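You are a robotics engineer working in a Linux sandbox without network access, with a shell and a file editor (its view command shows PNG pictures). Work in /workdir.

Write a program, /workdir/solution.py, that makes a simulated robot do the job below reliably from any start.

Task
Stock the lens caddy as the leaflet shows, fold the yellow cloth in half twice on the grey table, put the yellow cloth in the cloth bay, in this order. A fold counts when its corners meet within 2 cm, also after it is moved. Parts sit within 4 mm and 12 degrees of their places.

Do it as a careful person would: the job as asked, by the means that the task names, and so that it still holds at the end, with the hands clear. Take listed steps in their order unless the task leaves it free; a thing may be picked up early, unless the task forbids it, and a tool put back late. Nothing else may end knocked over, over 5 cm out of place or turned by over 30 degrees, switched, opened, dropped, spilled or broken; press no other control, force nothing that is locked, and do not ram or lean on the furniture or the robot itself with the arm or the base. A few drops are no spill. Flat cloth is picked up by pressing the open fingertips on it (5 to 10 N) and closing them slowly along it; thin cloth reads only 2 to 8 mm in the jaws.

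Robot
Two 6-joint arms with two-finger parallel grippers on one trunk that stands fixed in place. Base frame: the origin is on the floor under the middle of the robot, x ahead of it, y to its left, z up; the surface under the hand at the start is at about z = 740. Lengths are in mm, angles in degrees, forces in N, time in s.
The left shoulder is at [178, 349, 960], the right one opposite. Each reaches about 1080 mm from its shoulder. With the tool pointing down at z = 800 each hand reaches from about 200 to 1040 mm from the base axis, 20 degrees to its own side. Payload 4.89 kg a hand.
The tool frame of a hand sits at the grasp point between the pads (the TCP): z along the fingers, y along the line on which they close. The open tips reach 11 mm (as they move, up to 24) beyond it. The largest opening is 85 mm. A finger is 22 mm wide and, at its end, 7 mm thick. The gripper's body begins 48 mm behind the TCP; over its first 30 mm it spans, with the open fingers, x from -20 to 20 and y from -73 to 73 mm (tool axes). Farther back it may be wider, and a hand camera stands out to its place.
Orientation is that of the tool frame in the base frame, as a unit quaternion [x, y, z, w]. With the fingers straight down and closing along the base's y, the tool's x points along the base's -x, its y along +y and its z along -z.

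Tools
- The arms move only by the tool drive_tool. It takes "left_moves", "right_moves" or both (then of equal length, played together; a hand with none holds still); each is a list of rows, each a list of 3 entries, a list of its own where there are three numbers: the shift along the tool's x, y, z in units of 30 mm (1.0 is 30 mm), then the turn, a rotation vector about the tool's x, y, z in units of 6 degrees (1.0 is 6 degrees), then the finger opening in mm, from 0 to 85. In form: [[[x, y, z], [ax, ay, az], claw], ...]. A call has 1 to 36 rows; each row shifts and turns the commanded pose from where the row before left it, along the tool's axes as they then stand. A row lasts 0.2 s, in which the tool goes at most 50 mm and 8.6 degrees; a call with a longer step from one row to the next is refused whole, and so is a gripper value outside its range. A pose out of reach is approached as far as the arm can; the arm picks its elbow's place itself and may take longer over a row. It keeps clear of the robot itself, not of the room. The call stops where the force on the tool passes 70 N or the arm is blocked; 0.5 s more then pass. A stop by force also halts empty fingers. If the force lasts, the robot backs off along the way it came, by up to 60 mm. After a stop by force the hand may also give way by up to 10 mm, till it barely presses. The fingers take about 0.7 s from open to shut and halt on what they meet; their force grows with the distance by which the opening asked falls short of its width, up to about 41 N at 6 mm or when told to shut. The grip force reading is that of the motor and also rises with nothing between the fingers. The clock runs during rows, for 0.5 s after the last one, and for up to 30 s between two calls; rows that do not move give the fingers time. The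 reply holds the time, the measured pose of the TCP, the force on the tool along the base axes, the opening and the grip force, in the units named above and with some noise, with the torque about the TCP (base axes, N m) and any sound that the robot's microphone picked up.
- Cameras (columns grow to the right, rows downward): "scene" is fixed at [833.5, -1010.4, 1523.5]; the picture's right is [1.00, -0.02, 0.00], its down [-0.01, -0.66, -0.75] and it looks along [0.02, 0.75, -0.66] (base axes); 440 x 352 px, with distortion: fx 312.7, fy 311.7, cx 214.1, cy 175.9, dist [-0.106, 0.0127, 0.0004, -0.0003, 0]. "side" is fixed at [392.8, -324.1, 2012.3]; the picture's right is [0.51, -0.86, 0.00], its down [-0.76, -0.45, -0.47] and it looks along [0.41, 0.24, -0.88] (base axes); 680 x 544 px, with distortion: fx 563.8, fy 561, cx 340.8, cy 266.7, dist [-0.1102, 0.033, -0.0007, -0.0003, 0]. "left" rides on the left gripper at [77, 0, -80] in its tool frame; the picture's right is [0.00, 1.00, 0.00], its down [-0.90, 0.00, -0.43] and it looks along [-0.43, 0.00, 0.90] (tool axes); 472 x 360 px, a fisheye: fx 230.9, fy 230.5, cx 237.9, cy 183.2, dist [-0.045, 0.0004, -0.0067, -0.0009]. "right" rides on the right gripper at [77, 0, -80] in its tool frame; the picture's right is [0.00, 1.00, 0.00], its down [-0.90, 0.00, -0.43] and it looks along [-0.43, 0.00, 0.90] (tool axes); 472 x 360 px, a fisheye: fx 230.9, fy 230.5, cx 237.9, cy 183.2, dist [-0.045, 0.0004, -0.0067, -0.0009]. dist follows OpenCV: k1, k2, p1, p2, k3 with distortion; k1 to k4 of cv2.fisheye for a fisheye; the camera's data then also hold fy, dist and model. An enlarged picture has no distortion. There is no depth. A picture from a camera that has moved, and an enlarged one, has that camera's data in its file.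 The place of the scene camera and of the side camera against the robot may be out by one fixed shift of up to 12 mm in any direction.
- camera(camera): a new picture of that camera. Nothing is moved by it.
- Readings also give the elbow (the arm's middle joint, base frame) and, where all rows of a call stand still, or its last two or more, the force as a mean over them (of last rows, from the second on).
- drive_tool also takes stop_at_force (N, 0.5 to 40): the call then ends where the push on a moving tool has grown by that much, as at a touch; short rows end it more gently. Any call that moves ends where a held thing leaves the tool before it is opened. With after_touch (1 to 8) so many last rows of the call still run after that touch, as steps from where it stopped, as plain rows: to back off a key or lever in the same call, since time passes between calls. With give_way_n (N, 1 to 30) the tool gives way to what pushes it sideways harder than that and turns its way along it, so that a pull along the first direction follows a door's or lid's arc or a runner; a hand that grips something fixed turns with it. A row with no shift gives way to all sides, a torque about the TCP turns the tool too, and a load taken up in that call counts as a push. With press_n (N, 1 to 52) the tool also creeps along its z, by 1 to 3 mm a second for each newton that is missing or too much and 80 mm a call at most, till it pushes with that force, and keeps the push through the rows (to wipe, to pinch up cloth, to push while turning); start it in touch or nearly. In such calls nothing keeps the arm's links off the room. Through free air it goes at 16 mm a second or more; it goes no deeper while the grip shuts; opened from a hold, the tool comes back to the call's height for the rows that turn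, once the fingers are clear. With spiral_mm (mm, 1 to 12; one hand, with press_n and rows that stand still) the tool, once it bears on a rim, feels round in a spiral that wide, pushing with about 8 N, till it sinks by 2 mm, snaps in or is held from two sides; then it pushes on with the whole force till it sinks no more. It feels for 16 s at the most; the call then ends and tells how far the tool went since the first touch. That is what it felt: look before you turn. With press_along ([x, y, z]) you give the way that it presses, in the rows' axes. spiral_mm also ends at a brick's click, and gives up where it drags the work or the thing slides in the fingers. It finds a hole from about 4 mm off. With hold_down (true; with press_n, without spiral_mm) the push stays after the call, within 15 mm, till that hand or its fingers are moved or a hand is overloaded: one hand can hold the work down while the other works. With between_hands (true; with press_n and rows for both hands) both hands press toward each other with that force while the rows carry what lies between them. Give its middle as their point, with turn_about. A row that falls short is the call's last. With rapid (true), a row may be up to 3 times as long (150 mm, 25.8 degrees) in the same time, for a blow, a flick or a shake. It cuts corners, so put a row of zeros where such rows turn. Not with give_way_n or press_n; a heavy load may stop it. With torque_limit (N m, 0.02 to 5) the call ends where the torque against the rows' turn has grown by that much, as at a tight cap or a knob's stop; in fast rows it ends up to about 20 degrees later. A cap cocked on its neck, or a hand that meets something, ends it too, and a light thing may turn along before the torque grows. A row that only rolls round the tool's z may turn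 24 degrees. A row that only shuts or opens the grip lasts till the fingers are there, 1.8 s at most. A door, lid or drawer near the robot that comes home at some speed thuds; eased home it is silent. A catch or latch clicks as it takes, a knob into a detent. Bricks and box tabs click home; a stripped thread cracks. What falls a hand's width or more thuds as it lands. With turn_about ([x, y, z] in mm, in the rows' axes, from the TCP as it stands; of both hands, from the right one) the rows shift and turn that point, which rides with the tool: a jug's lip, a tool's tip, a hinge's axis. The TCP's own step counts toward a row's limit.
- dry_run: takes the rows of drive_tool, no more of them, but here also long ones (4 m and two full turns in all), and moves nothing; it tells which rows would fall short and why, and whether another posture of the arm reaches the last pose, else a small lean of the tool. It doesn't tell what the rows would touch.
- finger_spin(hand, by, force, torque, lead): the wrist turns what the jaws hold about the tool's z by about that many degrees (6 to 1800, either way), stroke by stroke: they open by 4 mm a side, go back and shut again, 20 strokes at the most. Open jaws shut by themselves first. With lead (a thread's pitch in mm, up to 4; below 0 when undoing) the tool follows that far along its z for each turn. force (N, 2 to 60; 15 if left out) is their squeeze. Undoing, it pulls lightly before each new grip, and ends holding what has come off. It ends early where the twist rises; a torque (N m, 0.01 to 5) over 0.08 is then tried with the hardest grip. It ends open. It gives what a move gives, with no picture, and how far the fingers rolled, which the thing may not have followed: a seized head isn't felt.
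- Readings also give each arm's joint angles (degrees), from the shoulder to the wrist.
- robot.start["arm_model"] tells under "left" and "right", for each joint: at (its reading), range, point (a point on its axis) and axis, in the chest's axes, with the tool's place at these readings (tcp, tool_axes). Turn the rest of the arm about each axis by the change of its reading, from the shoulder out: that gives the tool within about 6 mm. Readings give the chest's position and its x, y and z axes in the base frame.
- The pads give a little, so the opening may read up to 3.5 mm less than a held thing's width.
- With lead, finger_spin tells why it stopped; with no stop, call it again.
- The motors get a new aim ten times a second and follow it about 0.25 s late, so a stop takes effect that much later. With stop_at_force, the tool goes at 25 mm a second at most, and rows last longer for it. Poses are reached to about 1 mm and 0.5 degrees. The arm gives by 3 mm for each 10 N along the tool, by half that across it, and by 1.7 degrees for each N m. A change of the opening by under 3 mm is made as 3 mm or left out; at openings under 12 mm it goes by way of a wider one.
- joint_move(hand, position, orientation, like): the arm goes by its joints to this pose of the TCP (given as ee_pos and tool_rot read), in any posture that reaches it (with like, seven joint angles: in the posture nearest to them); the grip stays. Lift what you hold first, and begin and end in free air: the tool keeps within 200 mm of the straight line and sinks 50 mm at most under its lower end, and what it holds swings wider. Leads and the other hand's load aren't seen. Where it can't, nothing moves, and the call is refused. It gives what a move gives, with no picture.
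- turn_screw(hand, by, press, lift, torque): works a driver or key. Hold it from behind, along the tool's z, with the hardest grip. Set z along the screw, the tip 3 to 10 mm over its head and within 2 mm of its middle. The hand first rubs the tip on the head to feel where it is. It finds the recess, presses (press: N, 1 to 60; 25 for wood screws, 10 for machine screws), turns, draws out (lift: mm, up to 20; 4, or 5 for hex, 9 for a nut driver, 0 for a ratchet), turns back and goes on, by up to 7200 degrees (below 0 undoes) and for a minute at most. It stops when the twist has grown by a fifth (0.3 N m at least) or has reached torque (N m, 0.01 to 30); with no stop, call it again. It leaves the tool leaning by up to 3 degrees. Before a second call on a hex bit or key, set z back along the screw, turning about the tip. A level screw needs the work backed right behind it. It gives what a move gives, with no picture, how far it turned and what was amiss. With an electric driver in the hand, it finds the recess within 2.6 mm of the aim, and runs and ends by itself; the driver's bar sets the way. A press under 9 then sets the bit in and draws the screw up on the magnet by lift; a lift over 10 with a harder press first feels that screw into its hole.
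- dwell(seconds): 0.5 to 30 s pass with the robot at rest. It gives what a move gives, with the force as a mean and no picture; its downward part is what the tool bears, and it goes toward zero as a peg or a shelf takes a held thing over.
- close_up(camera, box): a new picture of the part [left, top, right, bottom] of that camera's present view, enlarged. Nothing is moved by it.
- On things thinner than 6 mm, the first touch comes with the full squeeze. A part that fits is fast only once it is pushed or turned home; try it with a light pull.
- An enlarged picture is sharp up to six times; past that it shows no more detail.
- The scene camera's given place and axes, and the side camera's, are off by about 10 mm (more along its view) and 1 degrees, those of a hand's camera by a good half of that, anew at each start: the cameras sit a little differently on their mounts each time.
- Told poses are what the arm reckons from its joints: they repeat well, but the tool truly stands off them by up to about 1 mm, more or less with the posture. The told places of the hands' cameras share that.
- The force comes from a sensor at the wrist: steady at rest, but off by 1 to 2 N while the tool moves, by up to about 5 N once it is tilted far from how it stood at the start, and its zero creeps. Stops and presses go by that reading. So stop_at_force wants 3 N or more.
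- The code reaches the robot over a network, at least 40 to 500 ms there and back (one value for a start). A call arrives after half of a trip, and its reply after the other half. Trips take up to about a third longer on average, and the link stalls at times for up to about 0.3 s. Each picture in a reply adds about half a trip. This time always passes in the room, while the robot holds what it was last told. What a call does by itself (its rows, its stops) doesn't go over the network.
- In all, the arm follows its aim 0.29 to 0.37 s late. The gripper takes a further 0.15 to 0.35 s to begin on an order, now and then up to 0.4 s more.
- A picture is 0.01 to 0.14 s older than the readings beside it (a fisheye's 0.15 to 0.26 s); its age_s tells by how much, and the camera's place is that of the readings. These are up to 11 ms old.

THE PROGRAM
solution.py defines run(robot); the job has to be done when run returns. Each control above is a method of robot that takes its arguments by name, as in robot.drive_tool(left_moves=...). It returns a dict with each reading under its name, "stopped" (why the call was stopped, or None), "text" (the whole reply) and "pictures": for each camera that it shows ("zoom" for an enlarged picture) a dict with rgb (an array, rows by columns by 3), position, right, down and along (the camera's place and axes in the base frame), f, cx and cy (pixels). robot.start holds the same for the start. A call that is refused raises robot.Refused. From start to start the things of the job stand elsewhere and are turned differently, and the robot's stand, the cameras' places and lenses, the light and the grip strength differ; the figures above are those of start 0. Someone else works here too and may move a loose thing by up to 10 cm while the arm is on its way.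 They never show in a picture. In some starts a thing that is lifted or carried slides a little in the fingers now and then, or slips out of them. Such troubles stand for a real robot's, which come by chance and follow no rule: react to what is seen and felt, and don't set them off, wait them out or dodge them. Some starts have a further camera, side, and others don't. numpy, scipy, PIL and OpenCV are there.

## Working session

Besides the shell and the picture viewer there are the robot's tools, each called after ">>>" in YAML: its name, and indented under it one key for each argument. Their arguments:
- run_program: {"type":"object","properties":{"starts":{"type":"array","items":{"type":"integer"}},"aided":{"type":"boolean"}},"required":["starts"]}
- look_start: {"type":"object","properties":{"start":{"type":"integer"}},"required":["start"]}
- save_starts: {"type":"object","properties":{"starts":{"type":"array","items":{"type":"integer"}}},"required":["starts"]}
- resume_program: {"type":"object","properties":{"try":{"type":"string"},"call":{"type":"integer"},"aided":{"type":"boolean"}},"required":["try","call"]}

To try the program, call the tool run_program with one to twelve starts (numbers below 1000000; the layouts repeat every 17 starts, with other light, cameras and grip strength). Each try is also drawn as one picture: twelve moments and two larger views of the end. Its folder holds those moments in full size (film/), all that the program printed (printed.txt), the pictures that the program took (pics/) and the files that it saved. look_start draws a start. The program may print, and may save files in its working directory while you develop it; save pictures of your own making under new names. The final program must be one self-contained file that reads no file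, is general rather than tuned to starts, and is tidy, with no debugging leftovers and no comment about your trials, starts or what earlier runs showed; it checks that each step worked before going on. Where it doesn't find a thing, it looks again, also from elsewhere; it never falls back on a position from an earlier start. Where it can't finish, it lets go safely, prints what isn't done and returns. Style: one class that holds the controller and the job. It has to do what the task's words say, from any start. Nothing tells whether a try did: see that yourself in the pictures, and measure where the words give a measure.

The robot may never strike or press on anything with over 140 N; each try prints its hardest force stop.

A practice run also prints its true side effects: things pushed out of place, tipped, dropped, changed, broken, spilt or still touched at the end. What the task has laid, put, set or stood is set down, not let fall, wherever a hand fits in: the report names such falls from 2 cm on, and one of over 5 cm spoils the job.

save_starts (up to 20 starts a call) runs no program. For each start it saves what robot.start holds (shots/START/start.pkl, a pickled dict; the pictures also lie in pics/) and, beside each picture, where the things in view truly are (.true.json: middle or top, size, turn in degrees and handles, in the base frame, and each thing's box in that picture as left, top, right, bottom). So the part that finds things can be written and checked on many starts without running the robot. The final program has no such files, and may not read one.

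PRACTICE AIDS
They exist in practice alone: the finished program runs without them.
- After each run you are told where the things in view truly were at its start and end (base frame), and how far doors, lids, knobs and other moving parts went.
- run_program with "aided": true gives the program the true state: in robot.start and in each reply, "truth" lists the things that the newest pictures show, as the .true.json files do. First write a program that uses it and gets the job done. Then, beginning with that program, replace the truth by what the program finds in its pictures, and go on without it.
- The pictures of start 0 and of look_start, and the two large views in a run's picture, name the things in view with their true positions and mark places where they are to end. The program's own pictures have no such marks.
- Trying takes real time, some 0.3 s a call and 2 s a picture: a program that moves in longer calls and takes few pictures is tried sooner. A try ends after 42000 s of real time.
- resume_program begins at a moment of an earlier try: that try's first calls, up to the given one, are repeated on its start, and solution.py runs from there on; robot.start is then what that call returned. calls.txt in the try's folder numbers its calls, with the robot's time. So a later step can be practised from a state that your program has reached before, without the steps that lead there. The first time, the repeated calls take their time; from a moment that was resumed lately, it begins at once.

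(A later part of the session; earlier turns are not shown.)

View /tmp/a.png

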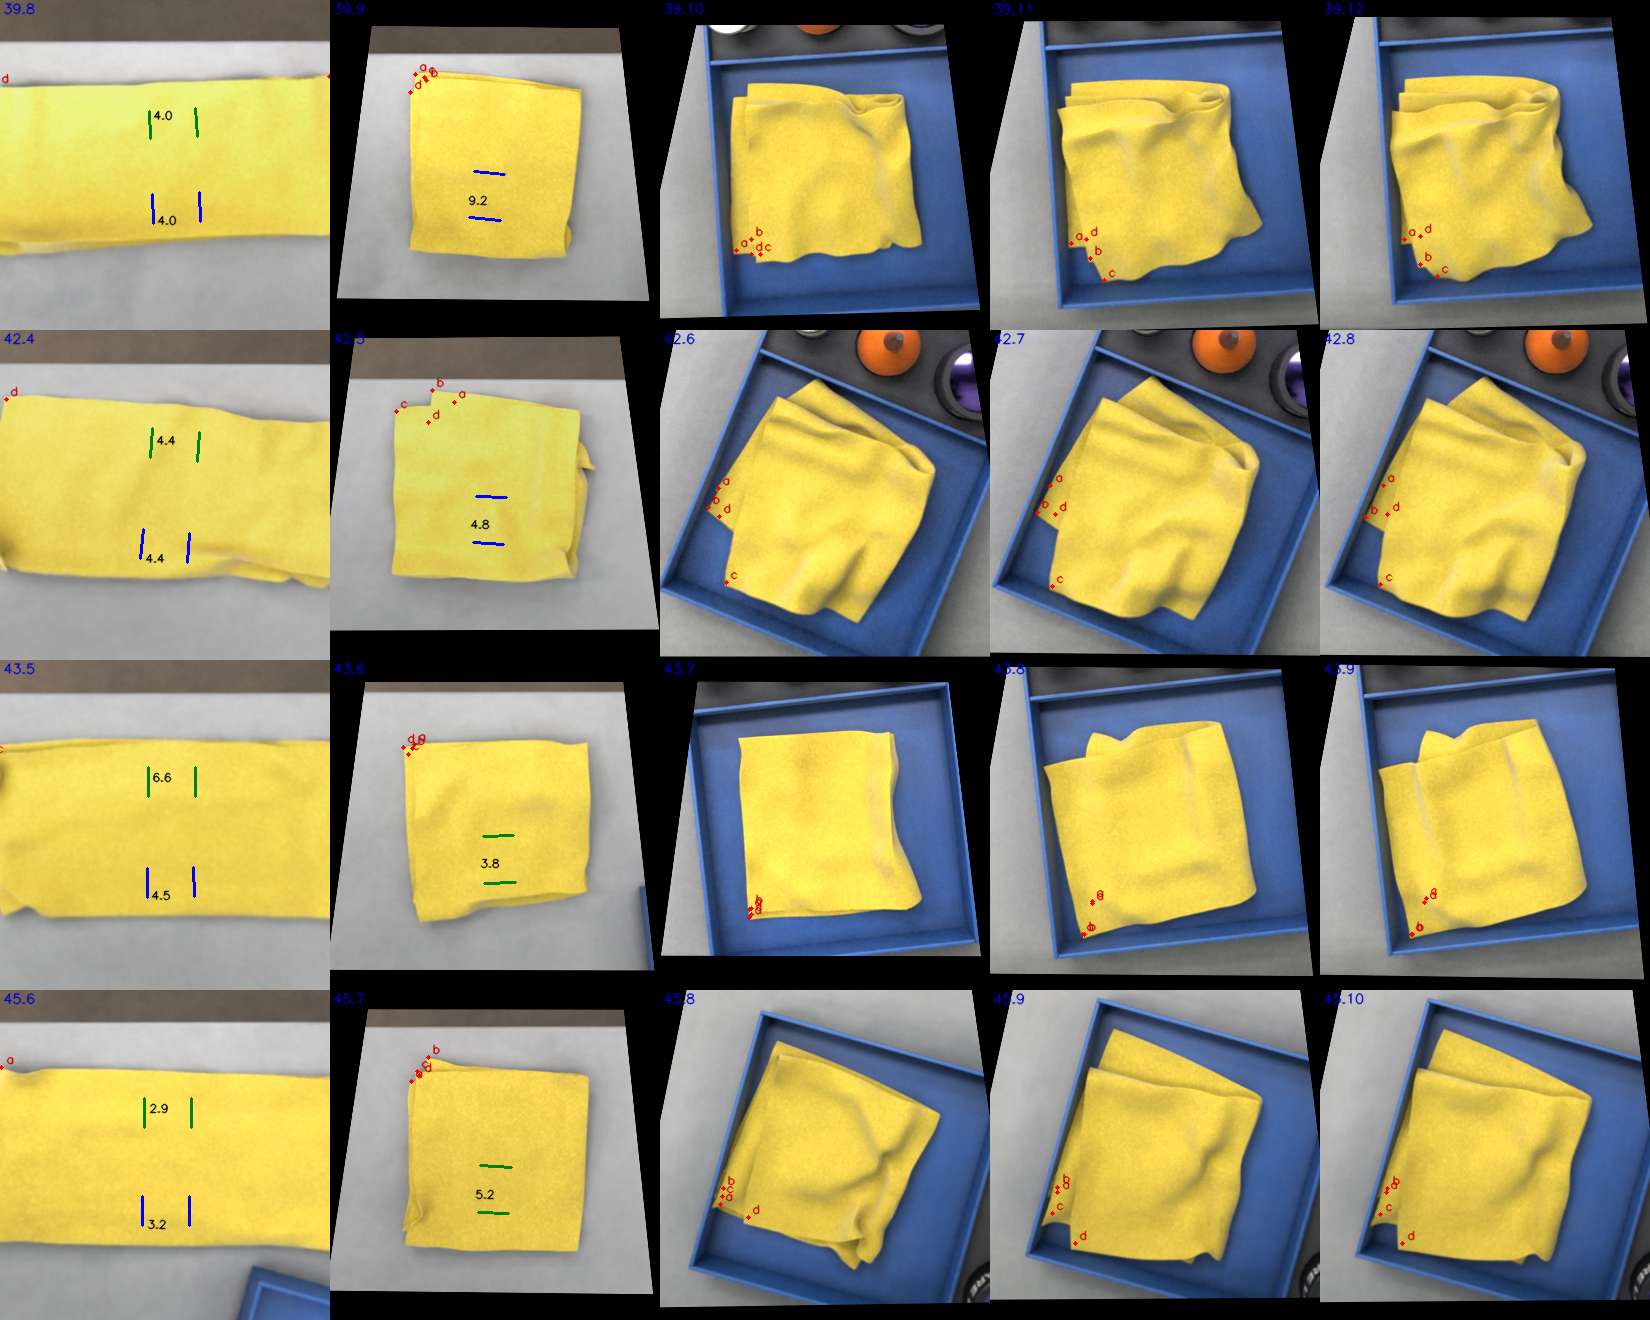

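```bash
cd /workdir && ls && wc -l src/* && cat b.sh && cat ed.py && cat src/00_head.py src/05_init.py src/10_motion.py src/15_room.py
```

```text
__pycache__
at.sh
b.sh
base.py
build.sh
cal0.py
cal1.py
cal2.py
cx.py
dec.py
dec2.py
devlib.py
e0.py
e1.py
e10.py
e11.py
e12.py
e13.py
e14.py
e15.py
e2.py
e3.py
e4.py
e5.py
e6.py
e7.py
e8.py
e9.py
ed.py
ex.py
ex_stock.py
lg.sh
lib.py
mock.py
mont.py
mounts005.pkl
pics
runs
seq.py
shots
show.sh
solution.py
src
src_old_1600
src_old_1900
start0
t1.py
t10.py
t11.py
t12.py
t13.py
t2.py
t20.py
t21.py
t22.py
t23.py
t24.py
t25.py
t26.py
t27.py
t3.py
t30.py
t31.py
t32.py
t33.py
t34.py
t35.py
t36.py
t4.py
t5.py
t6.py
t7.py
t8.py
t9.py
v.py
   121 src/00_head.py
    33 src/05_init.py
   179 src/10_motion.py
    44 src/15_room.py
   241 src/20_camera.py
    67 src/25_table.py
    93 src/30_caddy.py
    63 src/40_shapes.py
   189 src/45_spot.py
   305 src/50_stock.py
    55 src/55_arms.py
   168 src/60_cloth_see.py
   222 src/65_cloth_hands.py
   166 src/70_spread.py
   117 src/75_fold.py
    57 src/80_job.py
   113 src/dev.py
  2233 total
#!/bin/bash
cd /workdir; cat cx.py ${1:-ex.py} > /tmp/m.py; ./build.sh /tmp/m.py
import re
def sub(f,a,b):
    f='/workdir/src/'+f; s=open(f).read(); assert s.count(a)==1,(f,a,s.count(a)); open(f,'w').write(s.replace(a,b))
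def cut(name):
    """remove a method from whichever file has it; returns (file, position)"""
    import glob
    for f in glob.glob('/workdir/src/[0-9]*.py'):
        s=open(f).read(); m=re.search(r'(    @staticmethod\n)?    def '+name+r'\(.*?\n\n(?=    (def |@|# -)|\Z)',s,re.S)
        if m: open(f,'w').write(s[:m.start()]+s[m.end():]); return f,m.start()
    raise KeyError(name)
def put(name,text):
    f,i=cut(name); s=open(f).read(); open(f,'w').write(s[:i]+text.strip('\n')+'\n\n'+s[i:])
"""Stock the lens caddy, fold the yellow cloth twice and lay it in the cloth bay.

Lengths are in mm and angles in degrees. A hand's pose is the array
[x, y, z, yaw, pitch, roll] in the base frame: at zero angles the fingers point
down, close along y and have the camera behind them; pitch leans the fingers
ahead and roll leans them to the left. A body is a pair (origin, rotation).
"""
from itertools import combinations, islice, product

import cv2
import numpy as np
from scipy import ndimage
from scipy.optimize import least_squares
from scipy.spatial.transform import Rotation

HANDS = ("left", "right")
WORKER = "left"
SIDE = {"left": 1.0, "right": -1.0}
OTHER = {"left": "right", "right": "left"}
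HOME = {hand: np.array([430.0, SIDE[hand] * 480, 1080.0, 0, 0, 0]) for hand in HANDS}
UP = np.array([0.0, 0.0, 1.0])
AROUND = np.vstack([np.eye(3), -np.eye(3)])
FINGERS_DOWN = Rotation.from_quat([0, 1, 0, 0])
TABLE_Z = 740.0
TRAVEL_Z = 930.0
# A carried part's foot passes this high over the table: above the tallest part in its hole.
CARRY = 114.0
# Above this height the window's frame stands out over the table's back edge.
WINDOW_Z, WINDOW_FRAME = 1170.0, 40.0

# The hand's camera: its place and a line of sight that passes the fingers (tool frame).
CAMERA_PLACE = np.array([77.0, 0.0, -80.0])
SIGHT = np.array([-0.17, 0.0, 0.985])
# Yaw, distance, lean and side step of the views that tell how a camera sits on its mount.
CALIBRATION_VIEWS = ((0, 310, 0, 130), (0, 310, 0, -130), (-60, 300, -20, 0), (-125, 220, 0, 0),
                     (0, 215, 0, 0), (0, 330, 25, 0), (70, 300, -15, 0), (125, 220, 0, 0))

# The arm: tool to wrist, the wrist's two offsets, and the span of the two long links.
WRIST_BACK, WRIST_ASIDE, WRIST_AHEAD, ARM_SPAN = 242.0, 134.0, 100.0, 817.0

# Balls (x, y, z in the tool frame, and radius) that fill a nearly shut hand and its camera.
HAND_BALLS = np.array([(0, y, z, radius) for z, aside, radius in ((8, 12, 16), (-20, 22, 22), (-55, 42, 26))
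                       for y in (-aside, aside)]
                      + [(0, 0, -100, 46), (0, 0, -145, 46), (50, 0, -92, 26), (80, 0, -87, 32)], float)
ARM_GAP = 25.0
LEANS = [lean for lean in product(range(-48, 49, 8), repeat=2) if np.hypot(*lean) < 52]
# Both hands work best near this place.
WORKPLACE = np.array([450.0, 0.0, TABLE_Z])
# At this y the hands can stand one behind the other with the least lean.
FOLDING_LANE = -125.0

# The caddy, in its own frame: x across it, y towards the cloth bay, z up from the table.
CADDY_HALF = np.array([91.0, 158.0])
CADDY_TOP, CADDY_FLOOR, FOAM_TOP = 27.5, 4.0, 22.0
FOAM_MIDDLE = np.array([0.0, -86.0, FOAM_TOP])
BAY_MIDDLE = np.array([0.0, 69.0, CADDY_FLOOR])
BAY_HALF = np.array([87.0, 85.0])

# The parts in the leaflet's order. hole: x, y and radius in the caddy's frame.
# profile: (height, radius, colour from there on) up the outline of the round part.
# hold: height of the fingertips over the part's foot, and the width that they meet.
PARTS = {
    "spare lens": dict(
        hole=(-55.0, -54.0, 27.0), hold=(26.0, 52.0), mark=("dusky", 32.0),
        profile=[(0, 25, "black"), (2, 26, "black"), (40.5, 26, "black"), (42, 24.5, "brown"),
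                 (42, 21, "black"), (38, 21, "any")]),
    "air blower": dict(
        hole=(10.0, -54.0, 21.0), hold=(29.5, 39.0), mark=("orange", 32.0),
        profile=[(0, 17.5, "orange"), (6, 19.5, "orange"), (41.5, 19.5, "orange"), (55, 15.5, "orange"),
                 (63.5, 6.2, "black"), (98, 2, "black")]),
    "wipes tin": dict(
        hole=(64.0, -54.0, 16.0), hold=(34.0, 31.0), mark=("speck", 40.0),
        profile=[(0, 15, "steel"), (23.5, 15, "white"), (44, 15, "steel"), (44, 15.5, "steel"),
                 (54, 15.5, "steel"), (56, 14.8, "steel")]),
    "lens fluid bottle": dict(
        hole=(-64.0, -124.0, 17.0), hold=(30.0, 32.0), mark=("green", 34.0),
        profile=[(0, 16, "white"), (20.5, 16, "green"), (47, 16, "white"), (51.5, 16, "white"),
                 (58.5, 7.5, "green"), (72, 7.5, "green"), (80, 3.5, "green")]),
    "swab tube": dict(
        hole=(-15.0, -124.0, 13.0), hold=(50.0, 26.0), mark=("red", 72.0),
        profile=[(0, 12, "white"), (63.5, 12, "red"), (63.5, 13, "red"), (75, 13, "red"), (76, 12, "red")]),
    "lens brush": dict(
        hole=(27.0, -124.0, 10.0), hold=(28.0, 18.0), mark=("yellow", 22.0),
        profile=[(0, 9, "yellow"), (44, 9, "yellow"), (45, 7.5, "steel"), (57, 7.5, "brown"),
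                 (68, 9.5, "brown"), (76, 7.5, "brown")]),
    "inspection torch": dict(
        hole=(68.0, -124.0, 12.0), hold=(44.0, 17.0), mark=("purple", 37.0),
        profile=[(0, 11, "purple"), (17.5, 11, "purple"), (26, 8.5, "purple"), (71, 8.5, "purple"),
                 (74, 7, "purple")]),
}
# How far the jaws shut past a part's width to hold it, and open past it to let it go.
SQUEEZE, RELEASE = 5.5, 8.0

# The cloth's side, and the opening with which the fingertips are set on it.
CLOTH, PINCH = 250.0, 32.0
# How high the hands come in over it, and how far it is drawn along the table.
HOVER, DRAG = 80.0, 45.0
# How high the fingertips hold it where it is drawn along and set down.
LOW = 12.0
# The fingertips' way over the bay's wall: ahead of the bay's middle, and above the table.
OVER_WALL = ((-125, 32), (-105, 44), (-62, 44), (-20, 22), (25, CADDY_FLOOR + LOW))
# How often in all it may be laid out anew.
MOST_LAYS = 30

# The leaflet's easel: half its width, its depth, and how far back and up its top edge lies.
EASEL_HALF, EASEL_DEPTH, EASEL_TOP = 210.0, 195.0, np.array([150.0, 0.0, 265.0])

# Hue range, least saturation and least brightness (the table's is 1) of each colour.
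COLOURS = {
    "red": (-15, 12, 0.4, 0.3), "orange": (13, 33, 0.55, 0.35), "yellow": (36, 68, 0.36, 0.2),
    "green": (120, 165, 0.29, 0.25), "blue": (200, 236, 0.4, 0.15), "violet": (242, 268, 0.22, 0.05),
    "purple": (272, 320, 0.3, 0.15),
}


class Job:
    """The controller of both arms and the job that they do."""

    class Unfinished(Exception):
        """A step could not be done."""

    def __init__(self, robot):
        self.robot = robot
        self.now = robot.start
        chest = np.array(self.now["chest position"], float)
        self.shoulder = {hand: chest + self.now["arm_model"][hand]["point"][0] for hand in HANDS}
        self.opening = {hand: 85.0 for hand in HANDS}
        self.mount = {hand: np.zeros(6) for hand in HANDS}
        self.skews = {hand: [] for hand in HANDS}
        self.grey = {hand: np.full(3, 150.0) for hand in HANDS}
        self.lens = {}
        for hand in HANDS:
            pose, picture = self.pose(hand), self.now["pictures"][hand]
            back = self.attitude(pose).inv()
            self.lens[hand] = {**picture, **{key: back.apply(picture[key]) for key in ("right", "down", "along")},
                               "position": CAMERA_PLACE}
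        self.table = None
        self.caddy = None
        self.parts = {}
        self.stocked = set()
        self.held = None
        self.in_hand = None
        self.heap = np.zeros((0, 3))
        self.leaflet = None
        self.clutter = np.zeros((0, 4))
        self.free = None
        self.pinched = {}
        self.facing = 0.0
        self.released = []
        self.missed = []
        self.lays = 0
        self.stowed = False
        self.chance = np.random.default_rng(0)

    # ------------------------------------------------------------------ motion

    @staticmethod
    def attitude(pose):
        """The tool's rotation at a pose."""
        return Rotation.from_euler("ZYX", [pose[3], -pose[4], pose[5]], degrees=True) * FINGERS_DOWN

    @staticmethod
    def turn(angle):
        return Rotation.from_euler("z", angle, degrees=True)

    @staticmethod
    def heading(way):
        return np.degrees(np.arctan2(way[1], way[0]))

    @staticmethod
    def unit(way):
        return way / np.maximum(np.linalg.norm(way, axis=-1, keepdims=True), 1e-9)

    @staticmethod
    def wrap(angle, around=0.0):
        return (angle - around + 180.0) % 360.0 - 180.0 + around

    def bearing(self, hand, wrist):
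        """The heading of the arm's plane when its wrist is at that point."""
        out = wrist[:2] - self.shoulder[hand][:2]
        aside = np.arcsin(min(1.0, WRIST_ASIDE / np.linalg.norm(out)))
        return self.heading(out) + SIDE[hand] * np.degrees(aside)

    def pose(self, hand):
        """The measured pose of a hand."""
        return self.pose_of(hand, self.now[hand + "_ee_pos"], Rotation.from_quat(self.now[hand + "_tool_rot"]))

    def pose_of(self, hand, place, rotation):
        yaw, pitch, roll = (rotation * FINGERS_DOWN.inv()).as_euler("ZYX", degrees=True)
        return np.r_[place, self.wrap(yaw, self.bearing(hand, np.asarray(place, float))), -pitch, roll]

    def spare_reach(self, hand, pose):
        """How much farther the arm could stretch at this pose; below zero it can't take it."""
        along = self.attitude(pose).apply(UP)
        wrist = pose[:3] - WRIST_BACK * along
        bearing = self.bearing(hand, wrist)
        if abs(pose[3] - bearing) > 155:
            return -100.0
        aside = self.turn(bearing).apply([0.0, 1.0, 0.0])
        link = wrist - WRIST_AHEAD * self.unit(np.cross(along, aside)) - self.shoulder[hand]
        span = np.linalg.norm(link - (link @ aside) * aside)
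        return min(ARM_SPAN - 10 - span, span - 220)

    def drive(self, rows, **options):
        """Plays rows for one or both hands; returns why they were stopped, or None."""
        for first in range(0, len(next(iter(rows.values()))), 36):
            moves = {hand + "_moves": rows[hand][first:first + 36] for hand in rows}
            self.now = self.robot.drive_tool(**moves, **options)
            if self.now["stopped"]:
                self.note("stop", self.now["stopped"][:110])
                return self.now["stopped"]
        return None

    def still(self, hand, count):
        return [[[0, 0, 0], [0, 0, 0], float(self.opening[hand])]] * count

    def move(self, ways, step=45.0, rest=0, **options):
        """Takes the hands together through their lists of poses, by step mm a row at most."""
        at = {hand: self.pose(hand) for hand in ways}
        rows = {hand: [] for hand in ways}
        for goals in zip(*ways.values()):
            legs = [np.asarray(goal, float) - at[hand] for hand, goal in zip(ways, goals)]
            count = max(1, *(int(np.ceil(max(np.linalg.norm(leg[:3]) / step, np.abs(leg[3:]).sum() / 8)))
                             for leg in legs))
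            for hand, leg in zip(ways, legs):
                for _ in range(count):
                    back = self.attitude(at[hand]).inv()
                    at[hand] = at[hand] + leg / count
                    swing = (back * self.attitude(at[hand])).as_rotvec(degrees=True)
                    rows[hand].append([(back.apply(leg[:3] / count) / 30).tolist(),
                                       (swing / 6).tolist(), float(self.opening[hand])])
        return self.drive({hand: rows[hand] + self.still(hand, rest) for hand in ways}, **options)

    def go(self, hand, *poses, **options):
        return self.move({hand: poses}, **options)

    def settle(self, hand, pose):
        """Takes up what a move has left between the hand and its goal."""
        for _ in range(3):
            miss = np.abs(self.pose(hand) - pose)
            if miss[:3].max() < 0.3 and miss[3:].max() < 0.3:
                break
            self.go(hand, pose, step=10.0)

    def way_to(self, hand, pose, height):
        """Poses that lead up, across above everything on the table and round the other arm to the pose; or None."""
        here, other = self.pose(hand), self.limbs(OTHER[hand], self.pose(OTHER[hand]))

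        def gaps(at):
            balls = self.limbs(hand, at)
            return np.array([self.apart(balls, other), self.apart(balls, self.clutter)])

        least = np.min([[ARM_GAP, 0], np.maximum([5, -20], gaps(pose) - 3), gaps(here) - 3], 0)
        ends = np.array([here, pose], float)
        ends[:, 2] = np.maximum(ends[:, 2], height)
        cramped = None
        for attempt in range(200):
            back = 20 * (attempt % 10)
            across = list(ends - [back, 0, 0, 0, 0, 0])
            if attempt >= 10:
                detour = np.r_[self.chance.random(3) * [-100, SIDE[hand] * 300, 150], 0, 0, 0]
                across.insert(1, across[0] + self.chance.random() * (ends[1] - ends[0]) + detour)
            way = [self.raised(here, min(70, ends[0, 2] - here[2])), *across, pose]
            reached = all(self.fits(hand, at, -8) for at in self.passed(across))
            if reached or back == 180 and cramped is None:
                if all((gaps(at) > least).all() for at in self.passed([here, *way])):
                    if reached:
                        return way[0 if back else 1:]
                    cramped = way
        return cramped

    @staticmethod
    def passed(way):
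        """Poses all along a way."""
        return np.vstack([np.linspace(first, second, 2 + int(np.abs(second - first) @ [1, 1, 1, 3, 4, 4] / 45))
                          for first, second in zip(way, way[1:])])

    def travel(self, hand, pose, height=TRAVEL_Z, **options):
        """Takes a hand to a pose over everything on the table, parking the other if that is in the way."""
        for _ in range(4):
            way = self.way_to(hand, pose, height)
            if way is not None:
                stopped = self.go(hand, *way, **options)
                if stopped:
                    self.go(hand, self.raised(self.pose(hand), 60))
                return stopped
            aside = self.way_to(OTHER[hand], HOME[OTHER[hand]], TRAVEL_Z)
            self.note("OTHER IN THE WAY", hand, self.pose(hand), pose, self.pose(OTHER[hand]), aside is not None)
            if aside is None:
                self.part_arms()
            else:
                self.go(OTHER[hand], *aside)
        raise self.Unfinished("the arms are in each other's way")

    def part_arms(self):
        """Draws the arms away from each other in small steps, each towards its own side."""
        for _ in range(6):
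            steps = []
            for _ in range(60):
                poses = {hand: self.pose(hand) + np.r_[self.chance.uniform(-35, 35), SIDE[hand] * self.chance.uniform(0, 50),
                                                       self.chance.uniform(0, 20), 0, 0, 0] for hand in HANDS}
                balls = [self.limbs(*hand) for hand in poses.items()]
                if all(self.fits(*hand, -8) for hand in poses.items()) and self.apart(np.vstack(balls), self.clutter) > 0:
                    steps.append((self.apart(*balls), poses))
            if steps:
                self.move({hand: [pose] for hand, pose in max(steps, key=lambda step: step[0])[1].items()}, step=25.0)

    def stands_at(self, hand, pose):
        return np.abs(self.pose(hand) - pose).max() < 5

    def assemble(self, poses):
        """Takes each hand to its pose, or parks it if it has none; tells whether they are there."""
        for hand in 2 * sorted(HANDS[::-1], key=lambda hand: hand in poses):
            if not self.stands_at(hand, poses.get(hand, HOME[hand])):
                self.travel(hand, poses.get(hand, HOME[hand]))
        return all(self.stands_at(hand, pose) for hand, pose in poses.items())

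    @staticmethod
    def raised(pose, by):
        return pose + np.array([0, 0, by, 0, 0, 0.0])

    def jaws(self, openings, rows=2):
        self.opening.update(openings)
        self.drive({hand: self.still(hand, rows) for hand in openings})

    def width(self, hand):
        return self.now[hand + "_gripper_width"]

    def park(self, hand):
        """Draws a hand back to its own side, out of the other's way and view."""
        if not self.stands_at(hand, HOME[hand]):
            self.travel(hand, HOME[hand])

    # ------------------------------------------------------ room round the hand

    @staticmethod
    def tip_length(opening):
        """How far the fingertips reach beyond the tool point at this opening."""
        return np.interp(opening, [0, 20, 35, 50, 65, 85], [24.3, 23.8, 22.7, 20.7, 17.5, 11.0])

    def hand_boxes(self, opening):
        """Fingers (eight boxes), palm, body and camera as low and high corners in the tool frame."""
        tip, pad = self.tip_length(opening), opening / 2
        finger = [((-11, pad, tip - 18), (11, pad + 8, tip)),
                  ((-13, pad, tip - 36), (13, pad + 15, tip - 18)),
                  ((-18, pad, tip - 50), (18, pad + 24, tip - 36)),
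                  ((-20, max(pad - 10, 0), -78), (20, max(pad + 31, 62), tip - 50))]
        mirrored = [((a[0], -b[1], a[2]), (b[0], -a[1], b[2])) for a, b in finger]
        body = [((-20, -40, -78), (20, 40, -48)), ((-42, -50, -200), (42, 50, -78)),
                ((42, -25, -112), (102, 25, -62))]
        return np.array(finger + mirrored + body, float)

    def corners(self, pose, opening):
        """The corners of the hand's boxes in the base frame."""
        boxes = self.hand_boxes(opening)
        picks = np.indices((2, 2, 2)).reshape(3, -1).T
        return pose[:3] + self.attitude(pose).apply(boxes[:, picks, [0, 1, 2]].reshape(-1, 3))

    def fits(self, hand, pose, margin=0.0, opening=None):
        """Whether the arm can take the pose and stay this far off the wall behind the table."""
        if self.spare_reach(hand, pose) < min(margin, 0):
            return False
        if self.table is None:
            return True
        wrist = pose[:3] - WRIST_BACK * self.attitude(pose).apply(UP)
        points = np.vstack([self.corners(pose, opening or self.opening[hand]), wrist + [70, 0, 60]])
        frame = np.where(points[:, 2] > WINDOW_Z, WINDOW_FRAME, 0.0)
        return (points[:, 0] + frame).max() < self.table[1][0] - margin

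    def gap(self, pose, opening, points):
        """The least distance from the hand to any of these points."""
        local = self.attitude(pose).inv().apply(points - pose[:3])
        local = local[np.linalg.norm(local, axis=1) < 230][:, None]
        boxes = self.hand_boxes(opening)
        outside = np.maximum(np.maximum(boxes[:, 0] - local, local - boxes[:, 1]), 0)
        return np.linalg.norm(outside, axis=-1).min(initial=100.0)
```

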